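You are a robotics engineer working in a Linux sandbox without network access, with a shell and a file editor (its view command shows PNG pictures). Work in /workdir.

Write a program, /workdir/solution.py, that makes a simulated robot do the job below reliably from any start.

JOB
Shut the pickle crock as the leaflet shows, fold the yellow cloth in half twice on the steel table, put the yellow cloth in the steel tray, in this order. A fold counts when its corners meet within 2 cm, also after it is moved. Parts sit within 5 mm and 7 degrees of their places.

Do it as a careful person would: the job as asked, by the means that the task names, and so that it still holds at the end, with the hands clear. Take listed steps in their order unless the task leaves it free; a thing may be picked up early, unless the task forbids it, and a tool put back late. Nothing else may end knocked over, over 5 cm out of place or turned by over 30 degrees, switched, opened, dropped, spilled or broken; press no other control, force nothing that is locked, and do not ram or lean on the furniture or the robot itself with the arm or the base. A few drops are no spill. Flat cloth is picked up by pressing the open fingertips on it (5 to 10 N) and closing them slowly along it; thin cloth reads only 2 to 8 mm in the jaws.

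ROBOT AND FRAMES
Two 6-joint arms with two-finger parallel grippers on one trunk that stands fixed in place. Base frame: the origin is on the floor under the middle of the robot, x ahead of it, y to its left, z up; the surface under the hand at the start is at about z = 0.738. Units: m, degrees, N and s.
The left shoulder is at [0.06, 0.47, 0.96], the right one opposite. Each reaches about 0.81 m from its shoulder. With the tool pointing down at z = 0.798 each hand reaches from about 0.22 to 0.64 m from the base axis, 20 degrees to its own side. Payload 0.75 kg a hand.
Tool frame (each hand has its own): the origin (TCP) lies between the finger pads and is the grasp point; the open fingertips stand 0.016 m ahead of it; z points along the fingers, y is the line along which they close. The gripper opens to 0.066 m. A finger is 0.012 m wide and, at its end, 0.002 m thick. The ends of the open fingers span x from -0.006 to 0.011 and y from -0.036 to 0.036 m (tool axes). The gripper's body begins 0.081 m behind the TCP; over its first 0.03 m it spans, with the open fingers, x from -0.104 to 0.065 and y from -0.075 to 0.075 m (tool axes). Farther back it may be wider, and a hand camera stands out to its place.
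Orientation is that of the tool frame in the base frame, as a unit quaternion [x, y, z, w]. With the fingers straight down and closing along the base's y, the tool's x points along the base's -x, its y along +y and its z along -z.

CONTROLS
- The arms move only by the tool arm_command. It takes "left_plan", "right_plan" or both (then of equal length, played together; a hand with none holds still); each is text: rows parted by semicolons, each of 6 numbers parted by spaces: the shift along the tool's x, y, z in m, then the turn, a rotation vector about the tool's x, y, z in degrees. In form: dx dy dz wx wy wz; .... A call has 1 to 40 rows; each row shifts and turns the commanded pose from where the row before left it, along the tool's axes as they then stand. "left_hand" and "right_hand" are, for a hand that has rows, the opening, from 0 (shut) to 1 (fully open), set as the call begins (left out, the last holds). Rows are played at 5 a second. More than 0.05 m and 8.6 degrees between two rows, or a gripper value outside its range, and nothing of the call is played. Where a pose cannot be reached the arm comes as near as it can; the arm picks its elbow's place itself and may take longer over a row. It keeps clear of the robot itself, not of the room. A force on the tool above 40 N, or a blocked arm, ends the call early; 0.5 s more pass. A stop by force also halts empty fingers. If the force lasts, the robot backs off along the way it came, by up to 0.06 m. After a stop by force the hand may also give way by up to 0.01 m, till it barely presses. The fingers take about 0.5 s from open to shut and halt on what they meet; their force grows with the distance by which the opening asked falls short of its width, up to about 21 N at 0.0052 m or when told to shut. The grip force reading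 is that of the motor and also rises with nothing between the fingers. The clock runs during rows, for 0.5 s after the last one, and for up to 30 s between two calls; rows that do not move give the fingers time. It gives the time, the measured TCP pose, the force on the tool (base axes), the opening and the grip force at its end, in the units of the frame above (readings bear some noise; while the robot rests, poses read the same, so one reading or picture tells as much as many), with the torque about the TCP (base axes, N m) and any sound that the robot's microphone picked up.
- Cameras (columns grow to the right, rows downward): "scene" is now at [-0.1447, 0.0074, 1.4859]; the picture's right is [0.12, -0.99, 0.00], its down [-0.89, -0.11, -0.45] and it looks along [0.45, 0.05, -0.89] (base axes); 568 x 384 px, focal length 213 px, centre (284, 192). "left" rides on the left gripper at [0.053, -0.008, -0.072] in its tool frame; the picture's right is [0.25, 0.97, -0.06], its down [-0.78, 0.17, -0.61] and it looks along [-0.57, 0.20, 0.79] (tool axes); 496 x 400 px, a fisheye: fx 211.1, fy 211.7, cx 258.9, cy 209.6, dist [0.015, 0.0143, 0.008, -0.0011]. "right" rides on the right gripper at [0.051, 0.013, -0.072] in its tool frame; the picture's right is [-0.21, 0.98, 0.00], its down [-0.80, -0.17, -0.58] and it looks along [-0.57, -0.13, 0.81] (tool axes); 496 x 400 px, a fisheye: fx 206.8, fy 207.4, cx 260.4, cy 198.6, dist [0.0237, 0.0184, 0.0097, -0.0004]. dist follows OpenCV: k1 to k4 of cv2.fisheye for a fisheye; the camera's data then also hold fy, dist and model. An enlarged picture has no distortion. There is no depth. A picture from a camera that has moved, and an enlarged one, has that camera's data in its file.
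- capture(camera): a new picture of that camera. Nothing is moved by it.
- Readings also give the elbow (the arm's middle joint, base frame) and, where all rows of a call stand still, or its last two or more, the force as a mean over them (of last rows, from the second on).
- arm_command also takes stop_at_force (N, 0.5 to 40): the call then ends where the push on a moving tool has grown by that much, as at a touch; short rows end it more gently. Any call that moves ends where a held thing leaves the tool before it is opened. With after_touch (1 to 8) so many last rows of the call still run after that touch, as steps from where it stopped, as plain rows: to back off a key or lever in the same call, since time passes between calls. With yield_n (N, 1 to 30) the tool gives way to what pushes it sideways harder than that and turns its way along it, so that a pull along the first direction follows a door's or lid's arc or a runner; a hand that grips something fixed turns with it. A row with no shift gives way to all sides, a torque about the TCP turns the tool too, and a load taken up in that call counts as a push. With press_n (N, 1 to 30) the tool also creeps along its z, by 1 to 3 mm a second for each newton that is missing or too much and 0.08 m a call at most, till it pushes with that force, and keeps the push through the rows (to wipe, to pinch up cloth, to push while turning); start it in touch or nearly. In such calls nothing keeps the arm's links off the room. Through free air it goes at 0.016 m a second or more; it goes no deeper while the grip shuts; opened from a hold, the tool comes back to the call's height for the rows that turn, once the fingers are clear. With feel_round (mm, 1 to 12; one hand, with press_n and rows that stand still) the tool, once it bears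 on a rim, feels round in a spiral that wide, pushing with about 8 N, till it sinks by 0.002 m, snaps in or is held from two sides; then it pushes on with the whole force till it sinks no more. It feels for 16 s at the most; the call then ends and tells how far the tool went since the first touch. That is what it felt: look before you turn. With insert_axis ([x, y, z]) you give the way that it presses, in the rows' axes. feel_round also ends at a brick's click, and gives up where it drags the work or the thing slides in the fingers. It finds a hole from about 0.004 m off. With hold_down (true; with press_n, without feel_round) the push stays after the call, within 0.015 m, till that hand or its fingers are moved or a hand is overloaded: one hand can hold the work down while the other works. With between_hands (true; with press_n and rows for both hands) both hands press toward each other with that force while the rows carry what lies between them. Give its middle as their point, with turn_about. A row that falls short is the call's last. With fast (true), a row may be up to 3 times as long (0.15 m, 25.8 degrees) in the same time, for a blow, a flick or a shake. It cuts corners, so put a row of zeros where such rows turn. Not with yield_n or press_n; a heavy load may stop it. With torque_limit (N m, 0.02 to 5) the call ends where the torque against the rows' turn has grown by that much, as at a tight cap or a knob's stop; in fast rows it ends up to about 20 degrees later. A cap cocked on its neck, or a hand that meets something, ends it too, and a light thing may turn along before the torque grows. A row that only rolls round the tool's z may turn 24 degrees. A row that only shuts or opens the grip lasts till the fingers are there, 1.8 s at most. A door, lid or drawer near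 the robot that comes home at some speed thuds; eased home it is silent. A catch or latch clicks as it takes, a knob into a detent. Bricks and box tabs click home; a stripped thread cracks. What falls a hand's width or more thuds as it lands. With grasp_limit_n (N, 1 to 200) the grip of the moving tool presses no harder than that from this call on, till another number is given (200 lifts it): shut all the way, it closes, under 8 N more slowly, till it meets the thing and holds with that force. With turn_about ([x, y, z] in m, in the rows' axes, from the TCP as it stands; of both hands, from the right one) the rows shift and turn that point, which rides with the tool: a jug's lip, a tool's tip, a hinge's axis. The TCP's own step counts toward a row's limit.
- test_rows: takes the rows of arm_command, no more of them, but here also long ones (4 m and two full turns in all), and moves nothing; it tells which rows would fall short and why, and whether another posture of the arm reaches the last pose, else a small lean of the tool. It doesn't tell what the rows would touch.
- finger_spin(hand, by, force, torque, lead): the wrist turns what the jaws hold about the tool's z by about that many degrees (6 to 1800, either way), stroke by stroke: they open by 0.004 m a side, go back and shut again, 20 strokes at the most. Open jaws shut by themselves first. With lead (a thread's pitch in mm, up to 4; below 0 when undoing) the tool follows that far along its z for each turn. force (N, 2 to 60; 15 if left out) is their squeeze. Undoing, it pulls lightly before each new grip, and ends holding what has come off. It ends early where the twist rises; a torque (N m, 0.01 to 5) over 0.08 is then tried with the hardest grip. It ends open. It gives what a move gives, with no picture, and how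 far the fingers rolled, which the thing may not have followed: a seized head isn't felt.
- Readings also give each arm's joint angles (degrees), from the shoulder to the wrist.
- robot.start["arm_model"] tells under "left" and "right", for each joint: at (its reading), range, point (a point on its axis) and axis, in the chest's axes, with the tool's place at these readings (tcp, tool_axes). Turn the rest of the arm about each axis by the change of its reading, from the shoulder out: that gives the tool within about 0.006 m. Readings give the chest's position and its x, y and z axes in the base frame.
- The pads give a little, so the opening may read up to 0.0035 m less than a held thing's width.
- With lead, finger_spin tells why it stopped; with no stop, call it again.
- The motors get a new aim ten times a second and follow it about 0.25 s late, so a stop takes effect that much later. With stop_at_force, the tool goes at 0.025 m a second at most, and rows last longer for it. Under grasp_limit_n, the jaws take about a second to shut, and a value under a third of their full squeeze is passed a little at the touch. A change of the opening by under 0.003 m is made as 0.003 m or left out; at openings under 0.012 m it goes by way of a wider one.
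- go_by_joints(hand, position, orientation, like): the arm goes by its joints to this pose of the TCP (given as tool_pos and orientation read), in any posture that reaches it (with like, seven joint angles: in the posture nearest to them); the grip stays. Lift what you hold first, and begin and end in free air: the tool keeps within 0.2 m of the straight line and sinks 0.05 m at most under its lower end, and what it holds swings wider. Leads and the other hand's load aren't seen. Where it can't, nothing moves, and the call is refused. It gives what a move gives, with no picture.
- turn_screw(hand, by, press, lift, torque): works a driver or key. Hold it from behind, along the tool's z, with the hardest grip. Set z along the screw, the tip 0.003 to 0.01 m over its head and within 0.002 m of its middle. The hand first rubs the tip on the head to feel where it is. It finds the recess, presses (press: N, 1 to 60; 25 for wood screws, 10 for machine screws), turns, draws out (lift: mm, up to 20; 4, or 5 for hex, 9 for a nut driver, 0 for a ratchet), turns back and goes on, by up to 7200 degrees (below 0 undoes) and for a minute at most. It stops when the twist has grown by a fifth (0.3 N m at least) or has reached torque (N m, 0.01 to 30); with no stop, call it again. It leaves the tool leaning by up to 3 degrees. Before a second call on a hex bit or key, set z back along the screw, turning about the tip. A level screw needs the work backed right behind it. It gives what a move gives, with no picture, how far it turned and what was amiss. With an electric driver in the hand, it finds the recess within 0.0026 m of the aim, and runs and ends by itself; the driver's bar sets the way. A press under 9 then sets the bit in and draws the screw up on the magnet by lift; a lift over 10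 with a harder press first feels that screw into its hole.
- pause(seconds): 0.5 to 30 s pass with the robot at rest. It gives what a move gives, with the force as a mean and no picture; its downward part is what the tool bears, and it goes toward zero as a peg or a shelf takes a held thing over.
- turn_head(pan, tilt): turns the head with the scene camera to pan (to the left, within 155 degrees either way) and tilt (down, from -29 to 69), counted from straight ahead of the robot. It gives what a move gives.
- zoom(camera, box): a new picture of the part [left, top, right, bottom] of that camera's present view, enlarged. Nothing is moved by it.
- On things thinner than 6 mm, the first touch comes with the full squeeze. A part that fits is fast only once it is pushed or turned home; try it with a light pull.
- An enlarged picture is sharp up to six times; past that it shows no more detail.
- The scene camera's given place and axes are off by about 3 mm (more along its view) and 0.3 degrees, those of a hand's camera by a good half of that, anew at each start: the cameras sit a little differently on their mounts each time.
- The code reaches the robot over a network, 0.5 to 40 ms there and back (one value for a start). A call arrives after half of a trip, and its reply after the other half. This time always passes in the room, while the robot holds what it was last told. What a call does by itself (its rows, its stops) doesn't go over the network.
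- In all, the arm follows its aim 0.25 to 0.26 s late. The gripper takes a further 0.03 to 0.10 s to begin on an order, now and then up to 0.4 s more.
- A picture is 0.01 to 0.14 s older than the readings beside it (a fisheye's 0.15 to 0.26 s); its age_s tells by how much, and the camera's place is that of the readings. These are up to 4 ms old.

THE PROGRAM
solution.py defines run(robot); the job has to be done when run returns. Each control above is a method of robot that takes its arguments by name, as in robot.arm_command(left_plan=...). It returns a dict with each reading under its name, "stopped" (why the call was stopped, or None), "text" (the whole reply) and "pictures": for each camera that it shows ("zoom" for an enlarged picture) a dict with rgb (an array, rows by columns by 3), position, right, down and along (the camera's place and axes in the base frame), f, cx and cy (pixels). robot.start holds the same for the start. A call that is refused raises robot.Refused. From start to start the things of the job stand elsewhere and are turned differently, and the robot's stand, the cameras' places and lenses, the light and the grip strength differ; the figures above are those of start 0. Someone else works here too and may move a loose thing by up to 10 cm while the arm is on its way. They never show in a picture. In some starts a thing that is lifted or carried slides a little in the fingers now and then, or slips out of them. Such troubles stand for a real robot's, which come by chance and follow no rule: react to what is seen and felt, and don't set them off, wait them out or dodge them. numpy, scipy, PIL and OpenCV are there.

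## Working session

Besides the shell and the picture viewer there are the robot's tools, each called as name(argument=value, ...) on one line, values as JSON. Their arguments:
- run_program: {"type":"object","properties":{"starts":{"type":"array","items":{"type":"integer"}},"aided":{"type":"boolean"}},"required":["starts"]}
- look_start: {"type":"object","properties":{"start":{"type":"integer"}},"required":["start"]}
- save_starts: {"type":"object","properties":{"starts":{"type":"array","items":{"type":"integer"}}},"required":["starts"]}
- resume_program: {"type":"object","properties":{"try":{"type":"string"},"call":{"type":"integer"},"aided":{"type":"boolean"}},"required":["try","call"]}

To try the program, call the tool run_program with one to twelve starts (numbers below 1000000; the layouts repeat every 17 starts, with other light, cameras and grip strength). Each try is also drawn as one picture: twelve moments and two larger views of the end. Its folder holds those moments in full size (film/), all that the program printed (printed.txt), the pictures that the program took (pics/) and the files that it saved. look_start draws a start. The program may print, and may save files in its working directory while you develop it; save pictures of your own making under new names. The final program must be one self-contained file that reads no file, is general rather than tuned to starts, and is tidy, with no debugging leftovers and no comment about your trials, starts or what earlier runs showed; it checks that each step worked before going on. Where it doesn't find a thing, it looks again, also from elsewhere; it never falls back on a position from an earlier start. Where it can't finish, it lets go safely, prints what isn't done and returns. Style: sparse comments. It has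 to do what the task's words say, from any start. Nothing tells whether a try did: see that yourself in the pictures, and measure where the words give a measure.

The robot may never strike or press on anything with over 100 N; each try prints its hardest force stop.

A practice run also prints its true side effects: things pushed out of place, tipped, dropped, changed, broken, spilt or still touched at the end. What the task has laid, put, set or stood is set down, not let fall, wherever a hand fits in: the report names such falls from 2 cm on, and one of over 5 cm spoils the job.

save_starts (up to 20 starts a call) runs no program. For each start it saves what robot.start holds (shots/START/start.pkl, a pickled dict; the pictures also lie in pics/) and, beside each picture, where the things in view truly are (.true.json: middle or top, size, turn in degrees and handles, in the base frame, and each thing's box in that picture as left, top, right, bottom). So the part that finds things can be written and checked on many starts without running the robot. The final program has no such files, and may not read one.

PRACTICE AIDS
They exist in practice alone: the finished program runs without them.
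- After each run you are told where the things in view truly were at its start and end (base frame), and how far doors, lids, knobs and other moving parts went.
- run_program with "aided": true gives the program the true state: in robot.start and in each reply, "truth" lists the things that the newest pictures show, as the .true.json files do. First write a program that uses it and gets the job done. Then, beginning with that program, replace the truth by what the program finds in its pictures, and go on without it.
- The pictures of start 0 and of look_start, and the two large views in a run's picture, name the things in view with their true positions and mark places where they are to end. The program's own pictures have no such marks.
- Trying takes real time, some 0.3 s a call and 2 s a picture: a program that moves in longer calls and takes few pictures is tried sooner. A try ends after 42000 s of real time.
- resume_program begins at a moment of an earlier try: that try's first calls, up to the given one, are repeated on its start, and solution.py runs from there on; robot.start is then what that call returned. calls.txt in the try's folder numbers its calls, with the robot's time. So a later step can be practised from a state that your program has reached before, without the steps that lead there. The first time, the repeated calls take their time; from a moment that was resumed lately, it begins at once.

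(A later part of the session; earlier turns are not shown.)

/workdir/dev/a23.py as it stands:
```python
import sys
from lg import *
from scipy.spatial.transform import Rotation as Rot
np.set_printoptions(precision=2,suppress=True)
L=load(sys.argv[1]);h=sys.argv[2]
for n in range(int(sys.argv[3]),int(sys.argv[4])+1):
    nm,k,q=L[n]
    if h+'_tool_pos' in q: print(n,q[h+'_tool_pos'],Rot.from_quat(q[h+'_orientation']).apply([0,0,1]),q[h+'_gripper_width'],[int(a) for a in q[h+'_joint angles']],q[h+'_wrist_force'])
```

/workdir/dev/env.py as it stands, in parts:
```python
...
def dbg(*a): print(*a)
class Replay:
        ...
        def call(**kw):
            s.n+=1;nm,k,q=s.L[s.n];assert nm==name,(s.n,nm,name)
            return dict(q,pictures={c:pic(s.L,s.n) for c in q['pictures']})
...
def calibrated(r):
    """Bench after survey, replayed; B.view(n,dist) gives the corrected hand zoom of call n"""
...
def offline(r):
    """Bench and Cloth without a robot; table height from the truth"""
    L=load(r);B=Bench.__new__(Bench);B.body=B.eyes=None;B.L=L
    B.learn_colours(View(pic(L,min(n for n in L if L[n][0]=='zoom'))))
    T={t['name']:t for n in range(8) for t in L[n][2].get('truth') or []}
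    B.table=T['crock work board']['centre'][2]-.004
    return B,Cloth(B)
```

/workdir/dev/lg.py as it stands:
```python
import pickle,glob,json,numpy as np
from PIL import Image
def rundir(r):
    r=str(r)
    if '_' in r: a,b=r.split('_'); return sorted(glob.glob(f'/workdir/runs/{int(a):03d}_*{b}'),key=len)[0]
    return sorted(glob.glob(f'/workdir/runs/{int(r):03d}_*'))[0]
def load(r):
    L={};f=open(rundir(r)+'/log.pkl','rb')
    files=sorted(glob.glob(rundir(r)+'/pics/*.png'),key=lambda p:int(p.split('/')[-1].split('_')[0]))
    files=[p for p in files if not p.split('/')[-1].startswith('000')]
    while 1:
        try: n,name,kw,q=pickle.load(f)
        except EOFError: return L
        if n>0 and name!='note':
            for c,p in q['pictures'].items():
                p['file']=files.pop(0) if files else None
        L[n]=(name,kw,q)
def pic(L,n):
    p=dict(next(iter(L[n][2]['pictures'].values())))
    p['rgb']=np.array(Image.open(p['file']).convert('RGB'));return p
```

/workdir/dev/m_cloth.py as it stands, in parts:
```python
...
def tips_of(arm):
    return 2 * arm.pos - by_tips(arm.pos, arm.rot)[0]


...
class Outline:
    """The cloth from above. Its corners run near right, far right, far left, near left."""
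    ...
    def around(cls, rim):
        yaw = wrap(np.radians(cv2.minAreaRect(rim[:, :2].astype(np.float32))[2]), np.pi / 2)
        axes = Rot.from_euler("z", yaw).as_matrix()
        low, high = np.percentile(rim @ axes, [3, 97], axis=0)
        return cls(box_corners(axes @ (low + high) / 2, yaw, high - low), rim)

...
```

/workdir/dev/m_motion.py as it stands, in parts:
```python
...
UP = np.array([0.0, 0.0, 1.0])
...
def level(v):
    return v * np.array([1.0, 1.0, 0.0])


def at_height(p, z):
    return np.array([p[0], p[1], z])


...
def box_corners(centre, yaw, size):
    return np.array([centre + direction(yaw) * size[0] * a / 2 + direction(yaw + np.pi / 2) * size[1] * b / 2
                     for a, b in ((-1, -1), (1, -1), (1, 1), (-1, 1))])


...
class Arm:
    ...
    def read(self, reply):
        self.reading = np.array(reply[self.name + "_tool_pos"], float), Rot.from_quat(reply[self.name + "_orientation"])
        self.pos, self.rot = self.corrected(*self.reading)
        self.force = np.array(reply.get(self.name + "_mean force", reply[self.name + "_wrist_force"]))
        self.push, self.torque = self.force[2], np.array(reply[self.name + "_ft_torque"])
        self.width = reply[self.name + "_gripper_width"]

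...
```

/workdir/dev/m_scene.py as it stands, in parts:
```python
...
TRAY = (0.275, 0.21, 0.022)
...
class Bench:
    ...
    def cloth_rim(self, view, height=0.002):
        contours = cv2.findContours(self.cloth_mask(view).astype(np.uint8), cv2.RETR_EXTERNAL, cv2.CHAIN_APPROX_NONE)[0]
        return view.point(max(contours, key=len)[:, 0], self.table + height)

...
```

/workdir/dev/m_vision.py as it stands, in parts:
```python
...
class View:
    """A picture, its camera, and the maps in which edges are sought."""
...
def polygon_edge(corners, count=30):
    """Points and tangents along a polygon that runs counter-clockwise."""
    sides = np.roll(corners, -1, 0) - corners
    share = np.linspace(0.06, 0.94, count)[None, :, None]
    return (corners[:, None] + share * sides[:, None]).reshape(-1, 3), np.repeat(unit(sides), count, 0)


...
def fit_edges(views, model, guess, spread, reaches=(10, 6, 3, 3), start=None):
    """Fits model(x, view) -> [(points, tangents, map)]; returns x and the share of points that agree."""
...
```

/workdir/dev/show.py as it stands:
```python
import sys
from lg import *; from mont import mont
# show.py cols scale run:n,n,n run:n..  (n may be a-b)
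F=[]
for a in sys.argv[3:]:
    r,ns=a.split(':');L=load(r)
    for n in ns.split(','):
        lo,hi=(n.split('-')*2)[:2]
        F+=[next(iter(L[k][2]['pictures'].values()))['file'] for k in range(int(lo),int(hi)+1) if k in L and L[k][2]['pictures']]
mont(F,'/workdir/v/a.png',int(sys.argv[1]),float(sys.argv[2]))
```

```bash
cd /workdir/dev; ./d2 53 1 2 12 0 3 5 6 7 9 10 11 16
```

```text
== 1
42 pinch [2.1 2. ] [0 2]
89 pinch [2. 2.] [6 12]
99 state [335 86 2] [13 -1 2] [-1 -392 5] [0 -382 17] 1
117 state [663 83 1] [0 -13 2] [-387 -13 5] [-377 -12 17] 1
117 end -11 -4
134 pinch [1.8 4.9] [20 14]
136 lifted sp 110 [-34 -9 -33] [-6 -7 6] [1.8 4.9]
137 lowest -27 step 19
137 SETBACK the lower layer is not in the fingers
144 state [661 84 1] [0 -13 2] [-388 -17 8] [-374 -23 17] 1
144 end -18 -7
164 pinch [3.4 3.6] [20 21]
166 lifted sp 102 [-9 19 9] [-8 17 20] [3.4 3.6]
167 lowest 15 step 27
173 over 0 T [-39 -24 21] [0 -13 3] [-49 -5 29] [-49 -7 40] [2 -5] [7 -2]
178 swept 0 T [-7 -22 53] [2 -13 1] [-13 -2 9] [2 1 3]
196 ironed -1 T [-10 3 62] [1 -12 1] [-8 2 5] [5 5 1] 2
214 ironed 2 T [-3 -1 62] [3 -11 1] [-7 3 5] [4 11 1] 2
218 state [493 97 2] [3 -11 1] [-7 3 5] [4 11 1] 2
218 FOLD2 [3 -11] [-7 3] [4 11] [2 1 5 1] 0.27 max 22 22
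223 out 434
250 pinch [3.2] [8]
251 grasp [489 76 2] [3 -11 1] [-11 -1 5] [0 9 1]
262 out 43
267 STOP stopped in row 5 (right hand): the force on the tool passed its limit at 45 N (the readings are from after the stop); the commanded
267 SETBACK stopped in row 5 (right hand): the force on the tool passed its limit at 45 N (the readings are from after the stop); the comman
272 out 41
277 STOP stopped in row 5 (right hand): the force on the tool passed its limit at 44 N (the readings are from after the stop); the commanded
== 2
45 pinch [2.2 1.9] [14 25]
49 STOP ["right hand out of reach, approached as far as the arm can: row 21 (row 21: the arm would meet the robot's body; short by 0.007 m a
49 SETBACK a pose is out of reach
90 pinch [1.9 1.9] [3 20]
100 state [338 87 1] [26 -37 1] [-15 -388 3] [-20 -377 15] 1
105 SETBACK something is in the hand's way
109 state [338 87 1] [26 -37 1] [-15 -388 3] [-20 -377 15] 1
115 STOP ["right hand out of reach, approached as far as the arm can: row 2 (row 2: the arm can't take that pose from this posture; short by
115 SETBACK a pose is out of reach
119 state [338 87 1] [26 -37 1] [-15 -388 3] [-20 -377 15] 1
125 STOP ["right hand out of reach, approached as far as the arm can: row 2 (row 2: the arm can't take that pose from this posture; short by
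== 12
43 pinch [2. 1.7] [12 10]
53 state [334 257 2] [7 0 0] [1 -399 0] [-7 -393 8] 1
68 state [680 108 2] [-1 -4 0] [-399 11 0] [-394 18 8] 1
68 end -15 -11
93 pinch [2. 0.] [25 17]
93 SETBACK the fingers have missed the cloth
100 state [641 179 0] [26 -48 1] [-364 -60 0] [-368 -70 0] 1
100 end -26 -11
115 state [671 127 0] [18 -50 1] [-368 -2 0] [-373 -12 0] 1
115 end -2 -10
140 pinch [1.7 0. ] [25 16]
140 SETBACK the fingers have missed the cloth
147 state [657 138 0] [18 -48 1] [-370 -12 8] [-382 -23 7] 1
147 end -18 -26
164 state [675 126 0] [18 -50 1] [-369 -3 8] [-380 -15 7] 1
164 end 1 -11
197 pinch [2.6 0. ] [21 13]
197 SETBACK the fingers have missed the cloth
204 state [648 141 0] [19 -48 1] [-362 -30 29] [-364 -33 28] 1
204 end -22 -33
219 state [678 115 0] [16 -49 1] [-365 -3 27] [-369 -6 22] 1
219 end 6 -13
248 pinch [2.3 0. ] [19 16]
248 pinch:1056 < fold_second:1168 < fold:1235 < persist:39 < main:1331 < run:1309 Setback('the fingers have missed the cloth')
== 0
48 pinch [2.2 2.2] [9 12]
58 state [323 154 2] [11 6 1] [2 -393 1] [-2 -395 8] 1
73 state [650 70 2] [4 -9 1] [-391 14 1] [-393 19 8] 1
73 end -10 -14
94 pinch [4.3 11.3] [20 23]
96 lifted sp 107 [-3 18 6] [-4 18 4] [4.3 11.3]
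97 lowest 17 step 0
103 over 7 T [-40 -7 20] [4 -8 1] [-43 11 23] [-45 10 21] [6 -3] [10 0]
108 swept 6 T [-10 0 54] [4 -7 1] [-1 11 14] [5 15 20]
124 ironed 5 T [-8 6 66] [3 -8 1] [7 9 10] [13 15 10] 1
141 ironed 5 T [2 8 64] [4 -7 1] [9 9 9] [14 15 7] 1
145 state [507 93 2] [5 -7 1] [8 10 9] [13 16 7] 2
145 FOLD2 [5 -7] [8 10] [13 16] [2 7 9 1] 0.26 max 24 25
150 out 402
177 pinch [3.] [10]
178 grasp [510 82 2] [3 -7 1] [4 -6 9] [14 5 10]
189 out -20
189 TRAY [1 -3] [8 -10] [16 0] [6 15 16 5] 0.25 max 16 18
189 TRAY at [-10 18 7] moved 0
== 3
44 pinch [1.8 1.8] [9 5]
54 state [369 241 1] [8 2 0] [-2 -395 0] [-5 -394 6] 1
69 state [712 133 1] [2 -6 0] [-390 5 0] [-389 9 5] 1
69 end -9 -6
88 pinch [2.4 5.9] [24 11]
90 lifted sp 108 [-2 11 -1] [-2 12 5] [2.4 5.9]
91 lowest 8 step 4
97 over 7 T [-35 -8 13] [2 -6 0] [-38 2 12] [-39 4 18] [0 -15] [4 -16]
100 over 7 T [-27 -25 14] [2 -5 0] [-30 -14 13] [-31 -13 19] [-5 -10] [-2 -13]
103 over 7 T [-23 -35 15] [3 -4 0] [-25 -25 14] [-27 -23 19] [-5 -8] [-3 -12]
108 swept 6 T [8 -31 51] [4 -4 0] [-13 -21 12] [7 -25 12]
125 ironed 6 T [-26 -5 64] [1 -5 0] [-9 -18 11] [7 -24 7] 2
141 ironed 6 T [-10 -5 63] [2 -6 0] [0 -22 12] [9 -23 5] 1
145 state [490 124 1] [3 -6 0] [2 -22 12] [11 -22 5] 2
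145 FOLD2 [3 -6] [2 -22] [11 -22] [1 5 12 0] 0.27 max 25 25
150 out 294
178 pinch [4.9] [3]
179 grasp [491 102 2] [2 -5 0] [-8 -23 11] [6 -22 4]
189 out -15
189 TRAY [-1 6] [-7 -25] [4 -22] [6 8 16 4] 0.25 max 32 34
189 TRAY at [1 12 5] moved 0
== 5
43 pinch [1.9 1.9] [14 10]
53 state [328 139 2] [7 3 1] [-5 -395 1] [-8 -396 8] 1
67 state [608 99 6] [-2 -7 3] [-332 8 1] [-333 11 8] 1
67 end -11 -11
84 pinch [2.3 5.7] [23 14]
86 lifted sp 109 [-4 10 4] [-5 11 10] [2.3 5.7]
87 lowest 10 step 2
93 over 3 T [-39 -8 19] [1 -4 1] [-43 1 22] [-44 1 28] [0 -3] [5 -2]
98 swept 2 T [-8 -6 53] [3 -5 1] [-24 10 10] [-8 6 8]
115 ironed 5 T [-32 3 66] [1 -5 1] [-16 10 2] [-6 8 4] 2
133 ironed 3 T [-20 -4 65] [1 -3 1] [-13 11 3] [-7 8 2] 2
137 state [506 99 3] [1 -3 1] [-14 10 3] [-7 8 2] 2
137 FOLD2 [1 -3] [-14 10] [-7 8] [3 2 3 1] 0.27 max 20 20
142 out 398
168 pinch [4.2] [6]
169 grasp [507 71 3] [1 -4 1] [-18 11 3] [-9 10 1]
180 out -20
180 TRAY [0 -1] [-11 9] [-7 6] [7 8 11 5] 0.25 max 15 16
180 TRAY at [4 5 6] moved 0
== 6
46 pinch [2. 2.] [0 7]
56 state [374 139 1] [12 0 1] [1 -393 1] [-2 -393 5] 1
70 state [711 123 6] [-2 -9 8] [-388 27 1] [-387 31 5] 1
70 end -14 -13
89 pinch [7.8 4.8] [20 17]
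91 lifted sp 106 [-3 13 -1] [-4 15 17] [7.8 4.8]
92 lowest 12 step 3
98 over 6 T [-39 -7 15] [2 -9 1] [-43 2 13] [-45 6 32] [-3 -5] [2 -5]
103 swept 5 T [-12 -4 53] [3 -7 1] [-9 7 18] [0 10 12]
119 ironed 5 T [-24 4 63] [3 -8 1] [-6 7 9] [1 10 6] 1
137 ironed 6 T [-21 9 60] [2 -7 1] [-6 8 8] [0 10 4] 1
141 state [510 143 2] [3 -7 1] [-7 7 8] [-1 10 4] 2
141 FOLD2 [3 -7] [-7 7] [-1 10] [2 4 8 1] 0.26 max 17 19
146 out 412
171 pinch [4.1] [7]
172 grasp [497 131 2] [4 -8 1] [-11 1 7] [-4 9 3]
183 out -6
183 TRAY [2 1] [-14 1] [-9 7] [27 32 29 26] 0.22 max 16 16
183 TRAY at [-34 18 7] moved 0
== 7
44 pinch [2. 2.] [8 13]
54 state [363 148 1] [4 2 1] [-5 -396 1] [-7 -396 5] 1
74 state [665 136 5] [0 -2 1] [-343 14 1] [-343 16 5] 1
74 end -5 -18
95 pinch [8.4 4.8] [22 17]
97 lifted sp 106 [-42 -8 -44] [-2 16 14] [8.4 4.8]
98 lowest -38 step 2
98 SETBACK the lower layer is not in the fingers
105 state [666 135 4] [0 -2 1] [-348 5 5] [-353 9 8] 1
105 end -12 -25
121 state [668 135 6] [0 -3 1] [-337 19 3] [-341 24 5] 1
121 end 1 -14
143 pinch [4. 6.4] [20 15]
145 lifted sp 107 [3 13 10] [-3 22 3] [4. 6.4]
146 lowest 7 step 1
152 over 1 T [-40 -21 16] [2 -1 1] [-38 -9 24] [-44 0 17] [-2 3] [0 4]
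157 swept 0 T [-10 -21 52] [2 -1 1] [-21 -8 6] [3 7 14]
172 ironed 6 T [-20 -1 62] [2 -1 1] [-3 -16 5] [8 6 3] 1
192 ironed 6 T [-9 0 67] [1 -1 1] [-3 -17 6] [7 6 3] 1
196 state [515 132 2] [1 -1 1] [-1 -17 6] [6 7 3] 2
196 FOLD2 [1 -1] [-1 -17] [6 7] [2 3 6 1] 0.25 max 25 25
201 out 443
230 pinch [6.8] [8]
231 grasp [514 108 2] [2 -1 1] [-2 -15 6] [7 7 3]
242 out -9
242 TRAY [-1 2] [1 -9] [3 7] [21 30 16 20] 0.22 max 16 21
242 TRAY at [-23 37 6] moved 0
== 9
43 pinch [1.8 1.8] [8 16]
53 state [325 62 3] [10 5 1] [1 -393 1] [-1 -395 7] 1
68 state [653 81 2] [1 -6 1] [-388 -14 1] [-390 -11 6] 1
68 end -11 13
84 pinch [4.6 3.8] [23 17]
86 lifted sp 102 [0 16 0] [-1 12 0] [4.6 3.8]
87 lowest 18 step 2
93 over 5 T [-36 -12 20] [3 -5 1] [-36 3 19] [-37 -2 19] [-6 -5] [-1 -2]
98 swept 4 T [0 -10 53] [3 -5 1] [-16 -2 14] [-1 3 18]
116 ironed 4 T [-14 -4 68] [2 -5 1] [0 7 10] [7 6 8] 2
134 ironed 4 T [-4 -10 67] [2 -4 1] [2 9 11] [7 8 6] 2
138 state [498 77 2] [2 -4 1] [1 9 11] [6 8 6] 2
138 FOLD2 [2 -4] [1 9] [6 8] [2 6 11 1] 0.26 max 13 16
143 out 451
170 pinch [3.8] [9]
171 grasp [501 61 2] [2 -4 1] [-1 6 11] [6 6 7]
182 out -18
182 TRAY [2 1] [0 5] [6 3] [7 12 16 5] 0.25 max 7 12
182 TRAY at [-12 15 6] moved 0
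== 10
47 pinch [2. 2.1] [9 15]
57 state [344 266 2] [4 2 1] [2 -396 1] [-2 -397 8] 1
71 state [691 118 2] [3 -4 1] [-393 9 1] [-394 13 8] 1
71 end -14 -14
85 pinch [2.9 2.3] [18 23]
87 lifted sp 103 [-2 9 -2] [-2 12 1] [2.9 2.3]
88 lowest 0 step 1
94 over 6 T [-32 -12 16] [4 -3 1] [-35 -3 15] [-34 0 19] [-6 -4] [-2 -2]
99 swept 6 T [-5 -9 49] [4 -3 1] [-3 -3 16] [19 3 15]
115 ironed 1 T [28 2 56] [3 -3 1] [-2 -1 9] [26 6 7] 1
133 ironed 3 T [43 -3 57] [4 -3 1] [-2 0 12] [26 6 8] 1
137 state [507 111 3] [4 -3 1] [-2 0 12] [26 7 8] 2
137 FOLD2 [4 -3] [-2 0] [26 7] [3 8 12 1] 0.27 max 29 29
142 out 294
164 pinch [4.6] [9]
165 grasp [504 93 3] [4 -3 1] [-2 0 17] [25 7 8]
175 out 2
175 TRAY [2 -1] [6 1] [26 4] [7 12 20 5] 0.25 max 26 27
175 TRAY at [-49 10 9] moved 0
== 11
49 pinch [2. 2.] [5 12]
59 state [339 160 2] [7 4 1] [1 -394 1] [-2 -395 7] 1
74 state [682 101 1] [1 -5 1] [-392 24 1] [-392 26 7] 1
74 end -12 -14
91 pinch [4.2 5.6] [21 18]
93 lifted sp 103 [-1 15 -1] [-1 19 2] [4.2 5.6]
94 lowest 16 step 3
100 over 3 T [-42 -9 19] [3 -4 1] [-42 4 18] [-43 8 21] [1 -3] [8 -1]
105 swept 3 T [-11 -3 54] [2 -4 1] [-14 7 23] [-6 8 25]
124 ironed 2 T [-21 -2 63] [1 -5 1] [1 8 12] [6 9 13] 2
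140 ironed 0 T [-8 -5 61] [1 -3 1] [3 8 9] [9 11 7] 2
144 state [506 112 2] [1 -3 1] [3 8 9] [9 11 7] 2
144 FOLD2 [1 -3] [3 8] [9 11] [2 7 9 1] 0.27 max 16 17
149 out 384
172 pinch [4.] [12]
173 grasp [511 91 2] [2 -3 1] [-1 3 10] [8 9 9]
184 out -14
184 TRAY [2 4] [7 -5] [12 2] [6 12 14 5] 0.25 max 12 14
184 TRAY at [-7 18 6] moved 0
== 16
43 pinch [1.9 0. ] [4 6]
43 SETBACK the fingers have missed the cloth
70 pinch [2. 1.9] [8 6]
80 state [395 191 1] [9 4 0] [-1 -394 0] [-5 -396 7] 1
88 STOP ['left hand out of reach, approached as far as the arm can: row 2 (row 2: joint 2 at its end (1 is at the shoulder); short by 0.007 
88 SETBACK a pose is out of reach
92 state [731 144 1] [4 -7 0] [-393 -3 0] [-396 1 7] 1
92 end -21 -18
112 state [738 149 1] [4 -8 0] [-391 -9 0] [-393 -6 7] 1
112 end -12 -8
134 pinch [3.9 5.1] [16 5]
136 lifted sp 103 [-1 15 -3] [-3 13 -1] [3.9 5.1]
137 lowest 16 step 1
143 over 6 T [-47 -2 18] [3 -5 1] [-48 14 16] [-49 11 17] [4 -9] [12 -6]
146 over 6 T [-44 -3 18] [3 -5 1] [-45 14 17] [-46 11 18] [4 -9] [9 -6]
149 over 6 T [-37 -12 17] [2 -5 1] [-38 4 16] [-39 2 17] [-6 -13] [0 -11]
154 swept 5 T [-2 -6 52] [3 -5 0] [-1 -2 19] [8 -4 22]
174 ironed 0 T [0 -10 64] [4 -6 0] [14 -5 13] [18 -3 13] 1
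190 ironed -1 T [2 -5 60] [3 -6 0] [15 -6 11] [19 -3 11] 1
194 state [516 115 2] [3 -6 0] [15 -6 11] [19 -3 11] 2
194 FOLD2 [3 -6] [15 -6] [19 -3] [2 11 11 0] 0.27 max 19 21
199 out 344
226 pinch [4.5] [-2]
227 grasp [517 88 2] [3 -6 0] [7 -6 8] [18 -5 14]
237 out -10
237 TRAY [3 -3] [12 -6] [20 -2] [6 16 13 4] 0.25 max 20 22
237 TRAY at [-19 0 7] moved 0
```

```bash
cd /workdir/dev; cat > a29.py <<'E'
# length of the bottom half (C0 to the fold) through the release
import os;os.environ['MODS']='m_motion m_vision m_scene m_cloth'
from env import *
for run in sys.argv[1:]:
  for d in sorted(glob.glob(f'/workdir/runs/{int(run):03d}_*')):
    s=d.split('start')[-1];T=[l.split() for l in open(d+'/dbg.txt')]
    if not any(t[1]=='FOLD2' for t in T): continue
    B,c=offline(f'{run}_start{s}');L=B.L
    cl=lambda n:np.array([t for t in L[n][2]['truth'] if t['name']=='yellow cloth'][0]['own_corners'])
    n0=[int(t[0]) for t in T if t[1]=='state' and t[-1]=='0'][-1];V=View(pic(L,n0));o=Outline.around(B.cloth_rim(V));off=level(o.centre-cl(n0).mean(0))
    N=[[int(t[0]) for t in T if t[1]==k][-1] for k in('over','swept','ironed')];out=[]
    for n in N:
        V=View(pic(L,n));rim=B.cloth_rim(V,.008);C=cl(n)+off
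        r=rim-C[0];q=[-r[abs(r[:,1]+y)<.008,0].min() for y in(.025,.075,.125)]
        out+=[str((np.array(q)*1000).astype(int))+f' {(C[0,0]-cl(N[0])[0,0]-off[0])*1000:.0f}']
    print(run,s,*out,'C2,C1',((C[[2,1],0]-C[0,0])*1000).round(),(C[[2,1],2]*1000-C[0,2]*1000).round())
E
python a29.py 51 53
```

```text
Traceback (most recent call last):
  File "/workdir/dev/a29.py", line 8, in <module>
    B,c=offline(f'{run}_start{s}');L=B.L
        ~~~~~~~^^^^^^^^^^^^^^^^^^^
  File "/workdir/dev/env.py", line 48, in offline
    return B,Cloth(B)
             ~~~~~^^^
  File "/workdir/dev/m_cloth.py", line 78, in __init__
    self.bench, self.body, self.eyes, self.arms = bench, bench.body, bench.eyes, bench.body.arms
                                                                                 ^^^^^^^^^^^^^^^
AttributeError: 'NoneType' object has no attribute 'arms'
```

```bash
cd /workdir/dev; sed -i 's/    return B,Cloth(B)/    c=Cloth.__new__(Cloth);c.bench=B;c.folds=0;return B,c/' env.py; python a29.py 51 53 | tr -s ' '; python show.py 3 0.85 53_start12:68,100,147 53_start10:94,99,137
```

```text
51 13 [191 189 186] 0 [189 186 182] -2 [ 56 145 126] -27 C2,C1 [ 9. 14.] [8. 7.]
51 14 [188 188 177] 0 [184 182 170] -5 [106 175 151] -16 C2,C1 [-8. -1.] [6. 2.]
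51 15 [181 175 170] 0 [170 172 163] 0 [ 77 161 142] -19 C2,C1 [15. 19.] [5. 5.]
51 4 [173 179 169] 0 [163 181 172] 1 [178 180 173] 2 C2,C1 [ 3. 13.] [15. 1.]
51 8 [170 186 175] 0 [140 185 171] -2 [113 175 160] -9 C2,C1 [4. 4.] [6. 3.]
53 0 [182 179 174] 0 [182 181 180] -1 [182 182 181] -9 C2,C1 [ 8. 13.] [7. 5.]
53 1 [188 185 184] 0 [187 183 181] -4 [188 179 172] -9 C2,C1 [-7. 4.] [ 3. -1.]
53 10 [166 163 153] 0 [130 167 154] 0 [125 166 153] -4 C2,C1 [-2. 26.] [9. 5.]
53 11 [185 181 180] -0 [186 183 182] -0 [183 177 171] -5 C2,C1 [3. 9.] [7. 5.]
53 16 [183 189 191] 0 [181 183 183] -5 [181 184 184] -10 C2,C1 [15. 19.] [9. 9.]
53 3 [110 178 166] 0 [111 180 168] -2 [184 186 178] 4 C2,C1 [ 2. 11.] [11. 4.]
53 5 [199 195 193] 0 [197 196 191] -2 [196 195 192] -7 C2,C1 [-14. -7.] [ 0. -1.]
53 6 [190 190 189] 0 [189 188 186] 2 [190 190 188] 0 C2,C1 [-7. -1.] [6. 2.]
53 7 [190 188 183] 0 [186 186 179] -2 [188 187 180] -6 C2,C1 [-1. 6.] [4. 1.]
53 9 [187 181 176] 0 [189 181 173] -7 [180 176 162] -12 C2,C1 [1. 6.] [9. 4.]
```

View /workdir/v/a.png

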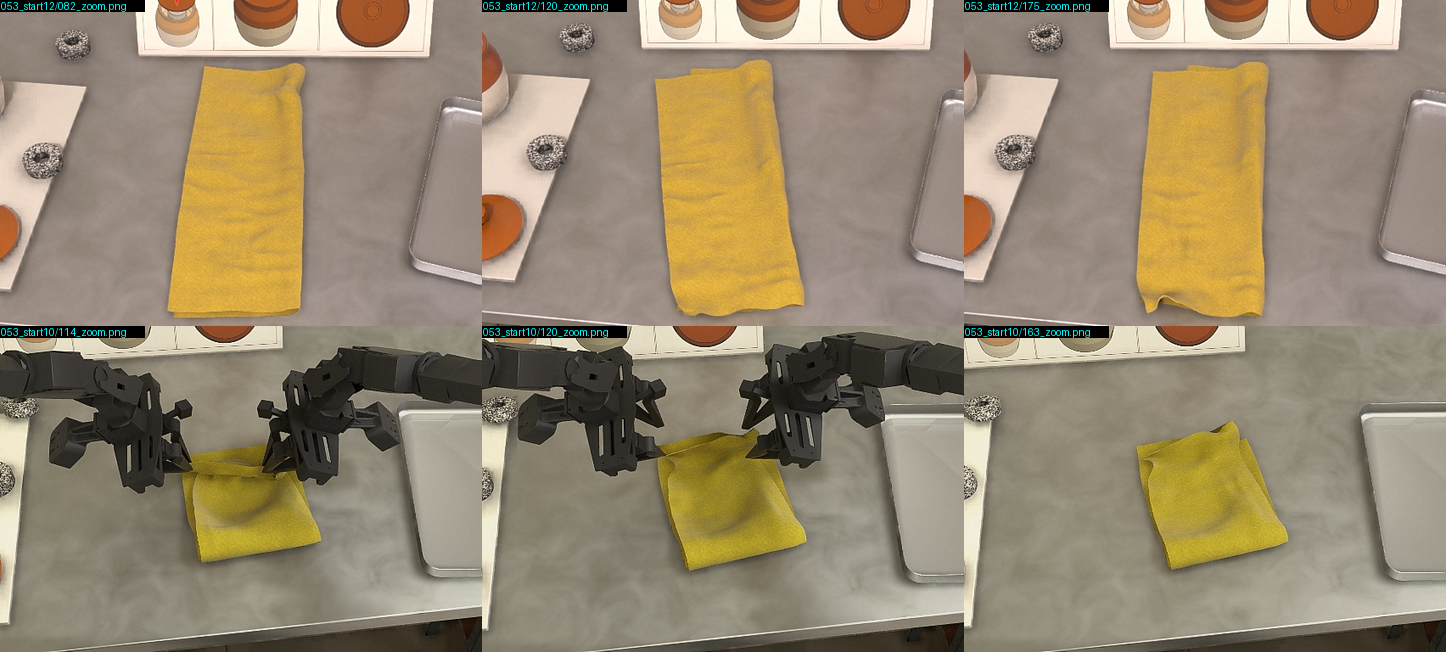

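```bash
cd /workdir/dev
cat > a27.py <<'E'
# a27.py run_startS hand:call(of press line) ...
import os;os.environ['MODS']='m_motion m_vision m_scene m_cloth'
from env import *
for r in sys.argv[1:]:
    if 'start' in r:
        B=calibrated(r);L=B.L;T=[l.split() for l in open(rundir(r)+'/dbg.txt')];print(r,*[np.degrees(a.errors[:8]) for a in B.body.arms]);continue
    h,p=r.split(':');a=B.body.arms[h=='r']
    p,n=[(int(u[0]),int(u[2])) for u in T if u[1]=='press' and int(u[0])<int(p)][-1];o=[]
    for k in range(p-n,p+8):
        a.read(L[k][2]);y=a.rot.apply([0,1,0]);y*=np.sign(y[np.argmax(abs(y))])
        o+=[('| ' if k==p+1 else '')+f"z{(tips_of(a)[2]-B.table)*1000:.1f} r{y[2]*100:.0f} F{a.push:.0f} T{a.torque@np.cross(UP,y)*100:.0f},"]
    print(a.name,*o[:1],*o[1:n][::2],*o[n:n+2],*o[n+3::3])
E
python a27.py 53_start12 r:43 l:93 r:93 53_start16 r:43 53_start7 l:95 53_start0 r:177 51_start4 r:198; for s in 1 6 10 7; do python - $s <<'E'
import sys;from lg import *
L=load('53_start'+sys.argv[1]);T=[l.split() for l in open(rundir('53_start'+sys.argv[1])+'/dbg.txt')];n=[int(t[0]) for t in T if t[1]=='grasp'][0]
print(sys.argv[1],[L[k][2]['right_tool_pos'] for k in range(n,n+6) if 'right_tool_pos' in L[k][2]][1])
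E
done
```

```text
calib 0.48 [ 0.9  0.3 -3.8] 9.3
53_start12 [ 1.7 -0.6  0.2 -4.  -0.5  0.3 -0.3  1.1] [ 0.4  1.7 -2.4 -1.6  2.9  0.2 -0.1 -2.1]
right z20.3 r1 F2 T5, z-0.9 r-1 F3 T0, z-1.0 r2 F13 T34, z-1.3 r0 F12 T13, | z-1.4 r0 F13 T8, z-1.2 r-0 F12 T2, z-1.4 r-0 F12 T-1,
left z12.9 r4 F2 T4, z4.1 r5 F8 T-8, z3.6 r5 F15 T8, z3.6 r5 F16 T17, z3.6 r5 F16 T12, z3.6 r5 F16 T18, z3.7 r5 F14 T13, | z3.7 r6 F11 T-10, z4.0 r6 F11 T-20, z4.9 r6 F12 T-4,
right z16.8 r4 F2 T4, z3.0 r4 F6 T15, z2.6 r4 F14 T30, z2.4 r3 F14 T26, z1.9 r2 F12 T18, z1.8 r0 F13 T17, z1.5 r-1 F12 T6, | z1.8 r-2 F13 T22, z1.8 r-2 F12 T7, z2.1 r-1 F12 T9,
calib 0.5 [ 2.2 -6.3 -3.2] 6.8
53_start16 [-1.9  0.2 -0.2  6.6 -0.5 -0.4  0.1 -0.8] [-0.8 -0.4  0.4  3.7 -1.7 -0.  -0.2  1.9]
right z19.9 r0 F1 T4, z0.3 r-1 F3 T-8, z0.6 r2 F9 T11, z0.6 r2 F10 T11, | z0.2 r1 F10 T4, z-0.0 r0 F10 T9, z-0.0 r0 F10 T9,
calib 0.54 [-0.9 -4.6 -8.2] 8.5
53_start7 [ 0.8 -0.4 -0.8 -1.1  1.8  0.1 -0.3 -3.8] [-1.1 -0.2 -0.9  3.   0.1 -0.3 -0.1 -2.6]
left z13.0 r5 F2 T2, z1.8 r4 F4 T2, z1.1 r5 F12 T-32, z1.2 r5 F15 T-23, z1.0 r6 F15 T2, z1.0 r6 F15 T6, z1.0 r6 F15 T4, | z1.0 r6 F13 T-17, z1.1 r6 F17 T-23, z2.5 r6 F2 T8,
calib 0.54 [-1.3 -2.9 -0.1] 5.8
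53_start0 [-0.3  0.4 -0.9  2.   0.9 -0.2  0.2 -3.1] [ 0.5  0.6 -0.8 -0.9 -0.9  0.2 -0.  -2.9]
right z21.0 r8 F1 T2, z3.3 r7 F2 T1, z3.3 r8 F13 T42, z3.2 r7 F14 T47, z2.9 r7 F15 T38, z2.4 r6 F14 T26, z2.3 r5 F14 T13, | z2.1 r5 F15 T10, z2.3 r5 F15 T-8, z3.7 r5 F1 T1,
calib 0.5 [ 0.8  6.1 -4.6] 7.3
51_start4 [ 1.1 -0.5  0.6 -2.4 -0.4  0.1  0.2  2.7] [ 0.1  2.  -2.6 -1.2  3.5  0.1 -0.1 -0.6]
right z10.4 r5 F2 T4, z-0.5 r6 F7 T42, z0.1 r8 F10 T29, z-0.1 r8 F9 T9, z-0.3 r8 F13 T25, z-0.5 r7 F14 T24, z-0.6 r7 F15 T19, | z-1.1 r6 F17 T51, z-1.7 r5 F20 T23, z-0.9 r7 F3 T-1,
1 [0.3673, -0.4405, 0.7835]
6 [0.5624, -0.3892, 0.7728]
10 [0.4187, -0.3189, 0.7728]
7 [0.5026, -0.3904, 0.7587]
```

```bash
cd /workdir/dev; python a23.py 53_start12 left 92 98 | cut -c1-70; python - <<'E'
import os;os.environ['MODS']='m_motion m_vision m_scene m_cloth'
from env import *
L=load('53_start12')
for n in (94,95,96): print(n,{k:v for k,v in L[n][1].items() if 'plan' not in k},L[n][2]['stopped'])
import json
for n in range(68,101):
    c=[t for t in L[n][2].get('truth') or [] if t['name']=='yellow cloth']
    if c and (n>86 or n%8==4): print(n,(np.array(c[0]['own_corners'])*1000).astype(int).tolist())
E
ls ../runs/053_start12/film | head -20
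```

```text
92 [0.2873, 0.1141, 0.7724] [ 0.02 -0.43 -0.9 ] 0.002 [50, 26, 0, 120,
93 [0.2868, 0.1144, 0.7826] [ 0.02 -0.43 -0.9 ] 0.002 [50, 24, 0, 121,
94 [0.288, 0.1128, 0.7832] [ 0.03 -0.44 -0.9 ] 0.002 [50, 24, 0, 121, 
95 [0.288, 0.1128, 0.7832] [ 0.03 -0.44 -0.9 ] 0.0449 [50, 24, 0, 121,
96 [0.2897, 0.127, 0.8499] [ 0.03 -0.43 -0.9 ] 0.0449 [49, 12, 0, 121,
97 [0.3201, 0.5816, 1.0289] [-0.05  0.04 -1.  ] 0.0449 [-20, -12, 0, 1
94 {} None
95 {'left_hand': 0.6818181818181818, 'right_hand': 0.6818181818181818} None
96 {} None
68 [[683, 106, 752], [289, 124, 758], [284, 117, 750], [682, 102, 750]]
76 [[683, 106, 752], [292, 121, 755], [288, 114, 750], [682, 102, 750]]
84 [[683, 106, 752], [292, 121, 755], [288, 114, 750], [682, 103, 750]]
87 [[672, 125, 752], [284, 117, 754], [287, 115, 750], [675, 113, 750]]
88 [[673, 125, 752], [289, 119, 753], [289, 115, 750], [676, 113, 750]]
89 [[653, 160, 750], [294, 117, 751], [290, 116, 751], [671, 124, 751]]
90 [[654, 162, 750], [296, 109, 751], [286, 112, 750], [671, 124, 751]]
91 [[643, 177, 750], [296, 106, 751], [286, 111, 750], [670, 129, 751]]
92 [[644, 177, 750], [296, 107, 761], [281, 115, 750], [670, 129, 751]]
93 [[644, 177, 750], [295, 107, 771], [280, 117, 750], [670, 129, 751]]
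94 [[644, 177, 750], [297, 105, 772], [280, 117, 750], [670, 129, 751]]
95 [[644, 177, 750], [276, 107, 750], [280, 117, 750], [670, 129, 751]]
96 [[644, 177, 750], [276, 107, 750], [280, 117, 750], [670, 129, 751]]
97 [[644, 177, 750], [276, 107, 750], [280, 117, 750], [670, 129, 751]]
98 [[644, 177, 750], [276, 107, 750], [280, 117, 750], [670, 129, 751]]
99 [[644, 177, 750], [276, 107, 750], [280, 117, 750], [670, 129, 751]]
100 [[644, 177, 750], [276, 107, 750], [280, 117, 750], [670, 129, 751]]
00_0s.png
01_18s.png
02_39s.png
03_64s.png
04_91s.png
05_120s.png
06_146s.png
07_187s.png
08_219s.png
09_278s.png
10_325s.png
11_399s.png
```

```bash
cd /workdir/dev; EX='calib\|press\|held' ./d2 53 1 2 | awk '$1<=110 || $1=="=="'; python show.py 3 0.85 53_start1:60-72,117 53_start2:47,55-68,100
```

```text
== 1
25 look [458 -71] [303 398] -0.5 [145 3 0 0]
26 state [307 126 1] [297 3 2] [296 -396 1] [203 -248 2] 0
42 pinch [2.1 2. ] [0 2]
44 hang [256 139 61] [2 -20 304] [-12 -408 305] [-19 -384 52] 0.08
51 look [464 -70] [298 397] -0.7 [19 3 4 5]
52 state [317 131 1] [287 -8 1] [274 -397 1] [8 -384 14] 0
67 look [426 -117] [298 397] -1.0 [18 7 4 3]
68 state [280 84 1] [287 -8 1] [275 -398 1] [5 -385 14] 0
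89 pinch [2. 2.] [6 12]
91 hang [242 77 42] [1 -1 51] [11 -390 56] [-7 -381 60] 0.08
98 look [404 -114] [155 396] -2.0 [16 3 0 4]
99 state [335 86 2] [13 -1 2] [-1 -392 5] [0 -382 17] 1
== 2
25 look [428 -69] [302 395] -0.7 [6 106 1 5]
26 state [283 132 1] [295 -10 1] [106 -269 2] [-16 -398 4] 0
45 pinch [2.2 1.9] [14 25]
47 hang [557 122 313] [10 17 48] [-11 -375 37] [-5 -371 318] 0.05
49 STOP ["right hand out of reach, approached as far as the arm can: row 21 (row 21: the arm would meet the robot's body; short by 0.007 m a
49 SETBACK a pose is out of reach
55 look [393 -72] [299 398] -0.2 [16 4 3 5]
56 state [253 127 1] [284 1 1] [273 -396 1] [-10 -381 14] 0
71 look [362 -117] [282 394] 1.9 [8 9 1 4]
72 state [209 77 -3] [284 5 1] [284 -365 2] [-2 -381 14] 0
90 pinch [1.9 1.9] [3 20]
92 hang [268 76 63] [30 -7 66] [-36 -383 52] [-45 -380 57] 0.08
99 look [396 -113] [156 394] -1.0 [13 1 5 12]
100 state [338 87 1] [26 -37 1] [-15 -388 3] [-20 -377 15] 1
105 SETBACK something is in the hand's way
108 look [396 -113] [156 394] -0.9 [13 1 6 12]
109 state [338 87 1] [26 -37 1] [-15 -388 3] [-20 -377 15] 1
```

View /workdir/v/a.png

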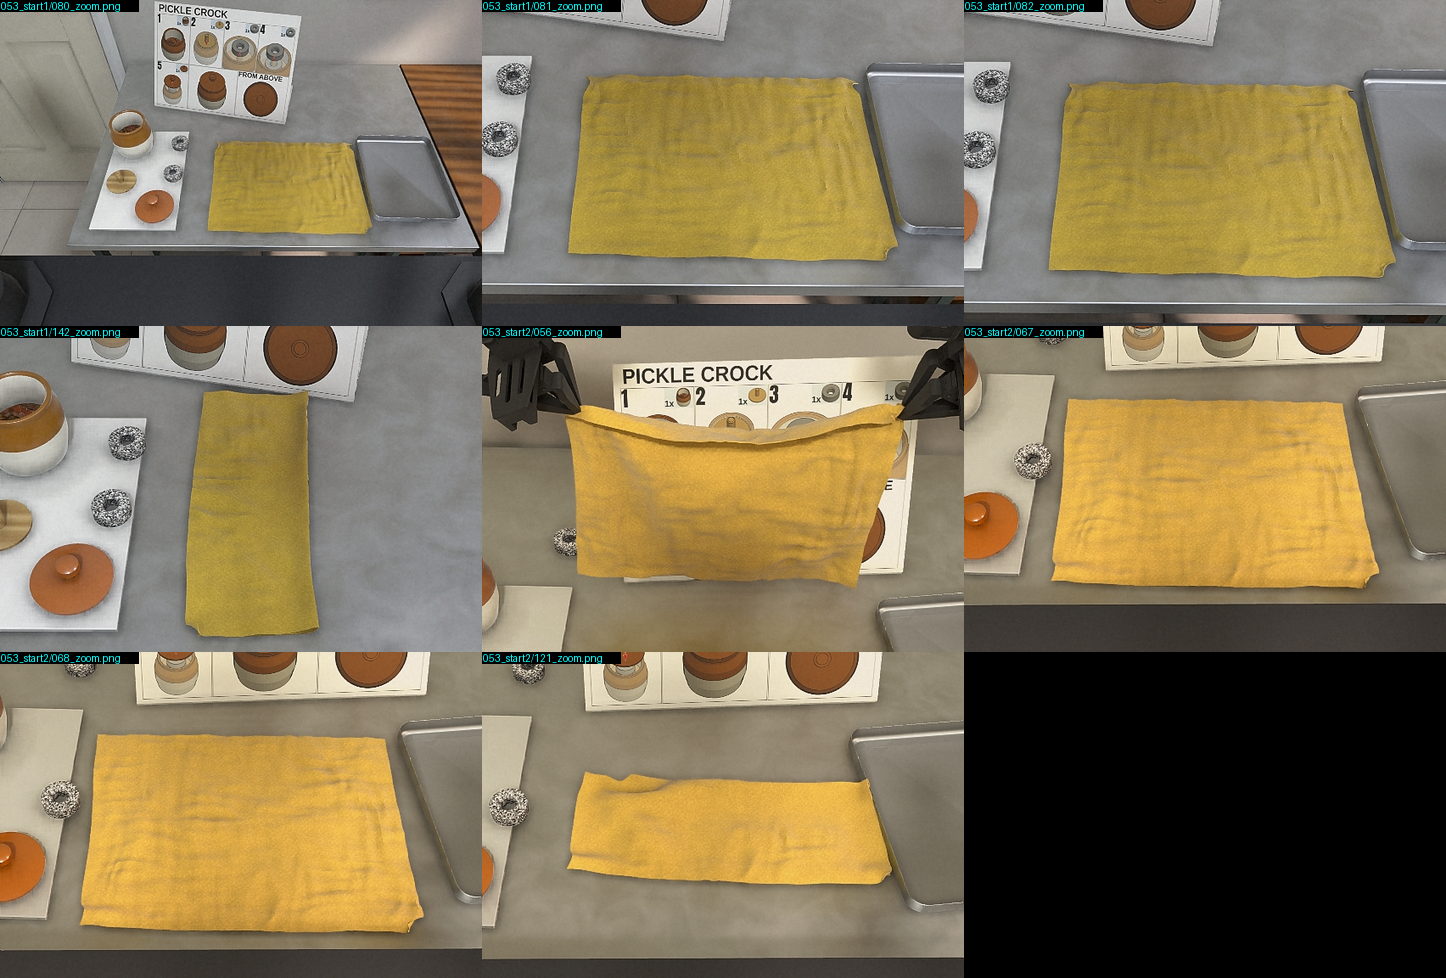

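```bash
cd /workdir/dev; python a23.py 53_start2 right 101 115; grep STOP ../runs/053_start2/dbg.txt | tail -1; python a23.py 53_start9 right 54 61;  python a23.py 53_start16 left 87 88; python - <<'E'
import pickle
print(pickle.load(open('/workdir/shots/0/start.pkl','rb'))['arm_model']['right']['range'])
E
```

```text
101 [0.4068, -0.2094, 0.8114] [ 0.4   0.27 -0.87] 0.0041 [37, 19, 0, 123, -12, 8, -24] [-2.2, -3.1, 2.1]
102 [0.4092, -0.2166, 0.7779] [ 0.43  0.22 -0.88] 0.0041 [38, 24, 0, 123, -56, 6, 19] [-2.1, -0.5, 2.6]
103 [0.4, -0.2046, 0.7734] [ 0.43  0.21 -0.88] 0.0041 [41, 25, 0, 123, -63, 7, 29] [-2.9, -1.9, 1.4]
104 [0.4008, -0.2017, 0.7759] [ 0.43  0.22 -0.87] 0.0041 [41, 25, 0, 123, -66, 7, 32] [-0.7, -0.6, 0.5]
105 [0.3957, -0.2018, 0.7727] [ 0.43  0.22 -0.87] 0.0041 [41, 25, 0, 124, -72, 7, 39] [-0.7, -0.6, 1.3]
106 [0.2998, -0.5528, 1.0147] [ 0.02 -0.05 -1.  ] 0.0041 [-17, -20, 0, 119, -2, 78, -15] [-2.9, 1.4, -1.7]
110 [0.3923, -0.1921, 0.8028] [ 0.41  0.27 -0.87] 0.0041 [41, 20, 0, 123, -30, 7, -3] [-3.2, -2.1, 1.7]
111 [0.3965, -0.2017, 0.7698] [ 0.43  0.22 -0.87] 0.0041 [41, 26, 0, 123, -75, 7, 42] [-0.1, -0.3, 1.6]
112 [0.3962, -0.2026, 0.7712] [ 0.43  0.23 -0.87] 0.0041 [41, 25, 0, 124, -74, 7, 40] [-0.1, -0.1, 1.4]
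113 [0.3957, -0.2041, 0.769] [ 0.43  0.22 -0.88] 0.0041 [41, 25, 0, 124, -75, 7, 41] [0.0, -0.8, 2.3]
114 [0.3948, -0.2035, 0.7701] [ 0.43  0.22 -0.88] 0.0041 [41, 25, 0, 124, -73, 7, 39] [-0.8, -0.7, 0.6]
115 [0.3961, -0.2018, 0.7646] [ 0.39  0.27 -0.88] 0.0041 [39, 26, 0, 123, -56, 3, 20] [-2.5, -0.6, 0.9]
125 STOP ["right hand out of reach, approached as far as the arm can: row 2 (row 2: the arm can't take that pose from this posture; short by 0.003 m and 2.0 degrees)"]
54 [0.4212, -0.2374, 0.8066] [ 0.39  0.26 -0.88] 0.0035 [32, 19, 0, 123, 1, 8, -40] [-2.2, -2.2, 0.8]
55 [0.4221, -0.234, 0.7755] [ 0.41  0.26 -0.88] 0.0035 [33, 24, 0, 123, -11, 2, -27] [-0.5, 0.5, 1.0]
56 [0.4212, -0.2347, 0.7603] [ 0.39  0.25 -0.88] 0.0035 [33, 27, 0, 123, -14, 1, -24] [-3.5, -1.2, 4.9]
57 [0.4219, -0.2343, 0.7606] [ 0.4   0.25 -0.88] 0.0035 [33, 27, 0, 123, -20, 1, -17] [-2.0, -0.8, 5.5]
58 [0.4221, -0.2333, 0.7602] [ 0.4   0.25 -0.88] 0.0032 [33, 27, 0, 123, -32, 1, -5] [-2.4, -0.3, 7.3]
59 [0.4221, -0.2332, 0.7602] [ 0.4   0.25 -0.88] 0.0032 [33, 27, 0, 123, -32, 1, -5] [-2.0, -1.3, 9.5]
60 [0.4221, -0.2332, 0.7602] [ 0.4   0.25 -0.88] 0.0032 [33, 27, 0, 123, -32, 1, -5] [-2.1, -1.3, 7.8]
61 [0.3458, -0.0222, 0.7571] [ 0.25  0.39 -0.89] 0.0035 [57, 39, 0, 98, 0, 15, 78] [-3.2, -3.2, 5.3]
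87 [0.6266, 0.1071, 0.767] [ 0.33 -0.31 -0.89] 0.0039 [31, 65, 0, 40, 7, 48, -44] [-7.4, 3.9, 6.2]
88 [0.6376, 0.1064, 0.767] [ 0.32 -0.31 -0.9 ] 0.0039 [30, 69, 0, 32, 7, 52, -44] [-8.4, 5.2, 5.9]
[[-175.0, 175.0], [-104.0, 70.0], [0.0, 0.0], [2.0, 178.0], [-175.0, 175.0], [-105.0, 126.0], [-175.0, 175.0]]
```

```bash
cd /workdir/dev; python a23.py 53_start1 right 263 267; cat > a30.py <<'E'
import os;os.environ['MODS']='m_motion m_vision m_scene m_cloth'
from env import *
for s in '0 1 3 5 6 7 9 10 11 16'.split():
    r='53_start'+s;B,c=offline(r);L=B.L;T=[l.split() for l in open(rundir(r)+'/dbg.txt')]
    n0=[int(t[0]) for t in T if t[1]=='out'][0];n=[int(t[0]) for t in T if t[1]=='grasp'][0]
    t=[t for t in L[n0][2]['truth'] if t['name']=='cloth tray'][0];rim=B.table+.022
    f=lambda n,g,R:fit_edges([View(pic(L,n))],lambda x,v:[(*polygon_edge(box_corners(at_height(x,rim),x[2],TRAY)),'line')],g,[.03,.03,.1],R)
    x,s0=f(n0,[*t['top'][:2],np.radians(t['yaw']+90)],(10,6,4,4));y,s1=f(n+2,x,(6,4,4));z,s2=f(n+2,x+[.03,.0,0],(6,4,4));z,s3=f(n+2,x+[.0,.04,0],(6,4,4))
    print(s,round(s0,2),round(s1,2),(y-x)[:2]*1000,round(s2,2),round(s3,2))
E
python a30.py
```

```text
263 [0.3696, -0.4569, 0.8237] [ 0.02  0.08 -1.  ] 0.066 [0, 9, 0, 129, 7, 40, -4] [0.2, -0.3, 1.2]
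264 [0.3654, -0.4542, 0.7885] [ 0.02  0.08 -1.  ] 0.066 [0, 14, 0, 131, 8, 33, -4] [0.6, -1.1, 3.0]
265 [0.3621, -0.4573, 0.785] [ 0.02  0.08 -1.  ] 0.066 [0, 14, 0, 132, 8, 32, -5] [0.9, -0.4, 1.8]
266 [0.3596, -0.4582, 0.7694] [ 0.01  0.07 -1.  ] 0.066 [0, 17, 0, 132, 7, 30, -5] [-2.1, -1.3, 4.8]
267 [0.3595, -0.4582, 0.7692] [ 0.03  0.06 -1.  ] 0.0657 [0, 17, 0, 133, 7, 28, -3] [-0.6, 2.3, 6.1]
0 0.96 0.61 [-0.5 -0. ] 0.27 0.37
1 0.88 0.54 [-1.3  0.8] 0.27 0.19
3 0.68 0.42 [-0.1  0.4] 0.2 0.13
5 0.94 0.58 [-0.6  0.5] 0.34 0.21
6 0.72 0.54 [-6.2 -0.1] 0.32 0.12
7 0.93 0.53 [ 0.  -0.3] 0.13 0.16
9 0.9 0.62 [-0.4 -0.6] 0.35 0.28
10 0.88 0.53 [0.4 0.1] 0.3 0.24
11 0.47 0.48 [0.1 0.2] 0.21 0.33
16 0.92 0.57 [-0.5 -0.1] 0.23 0.34
```

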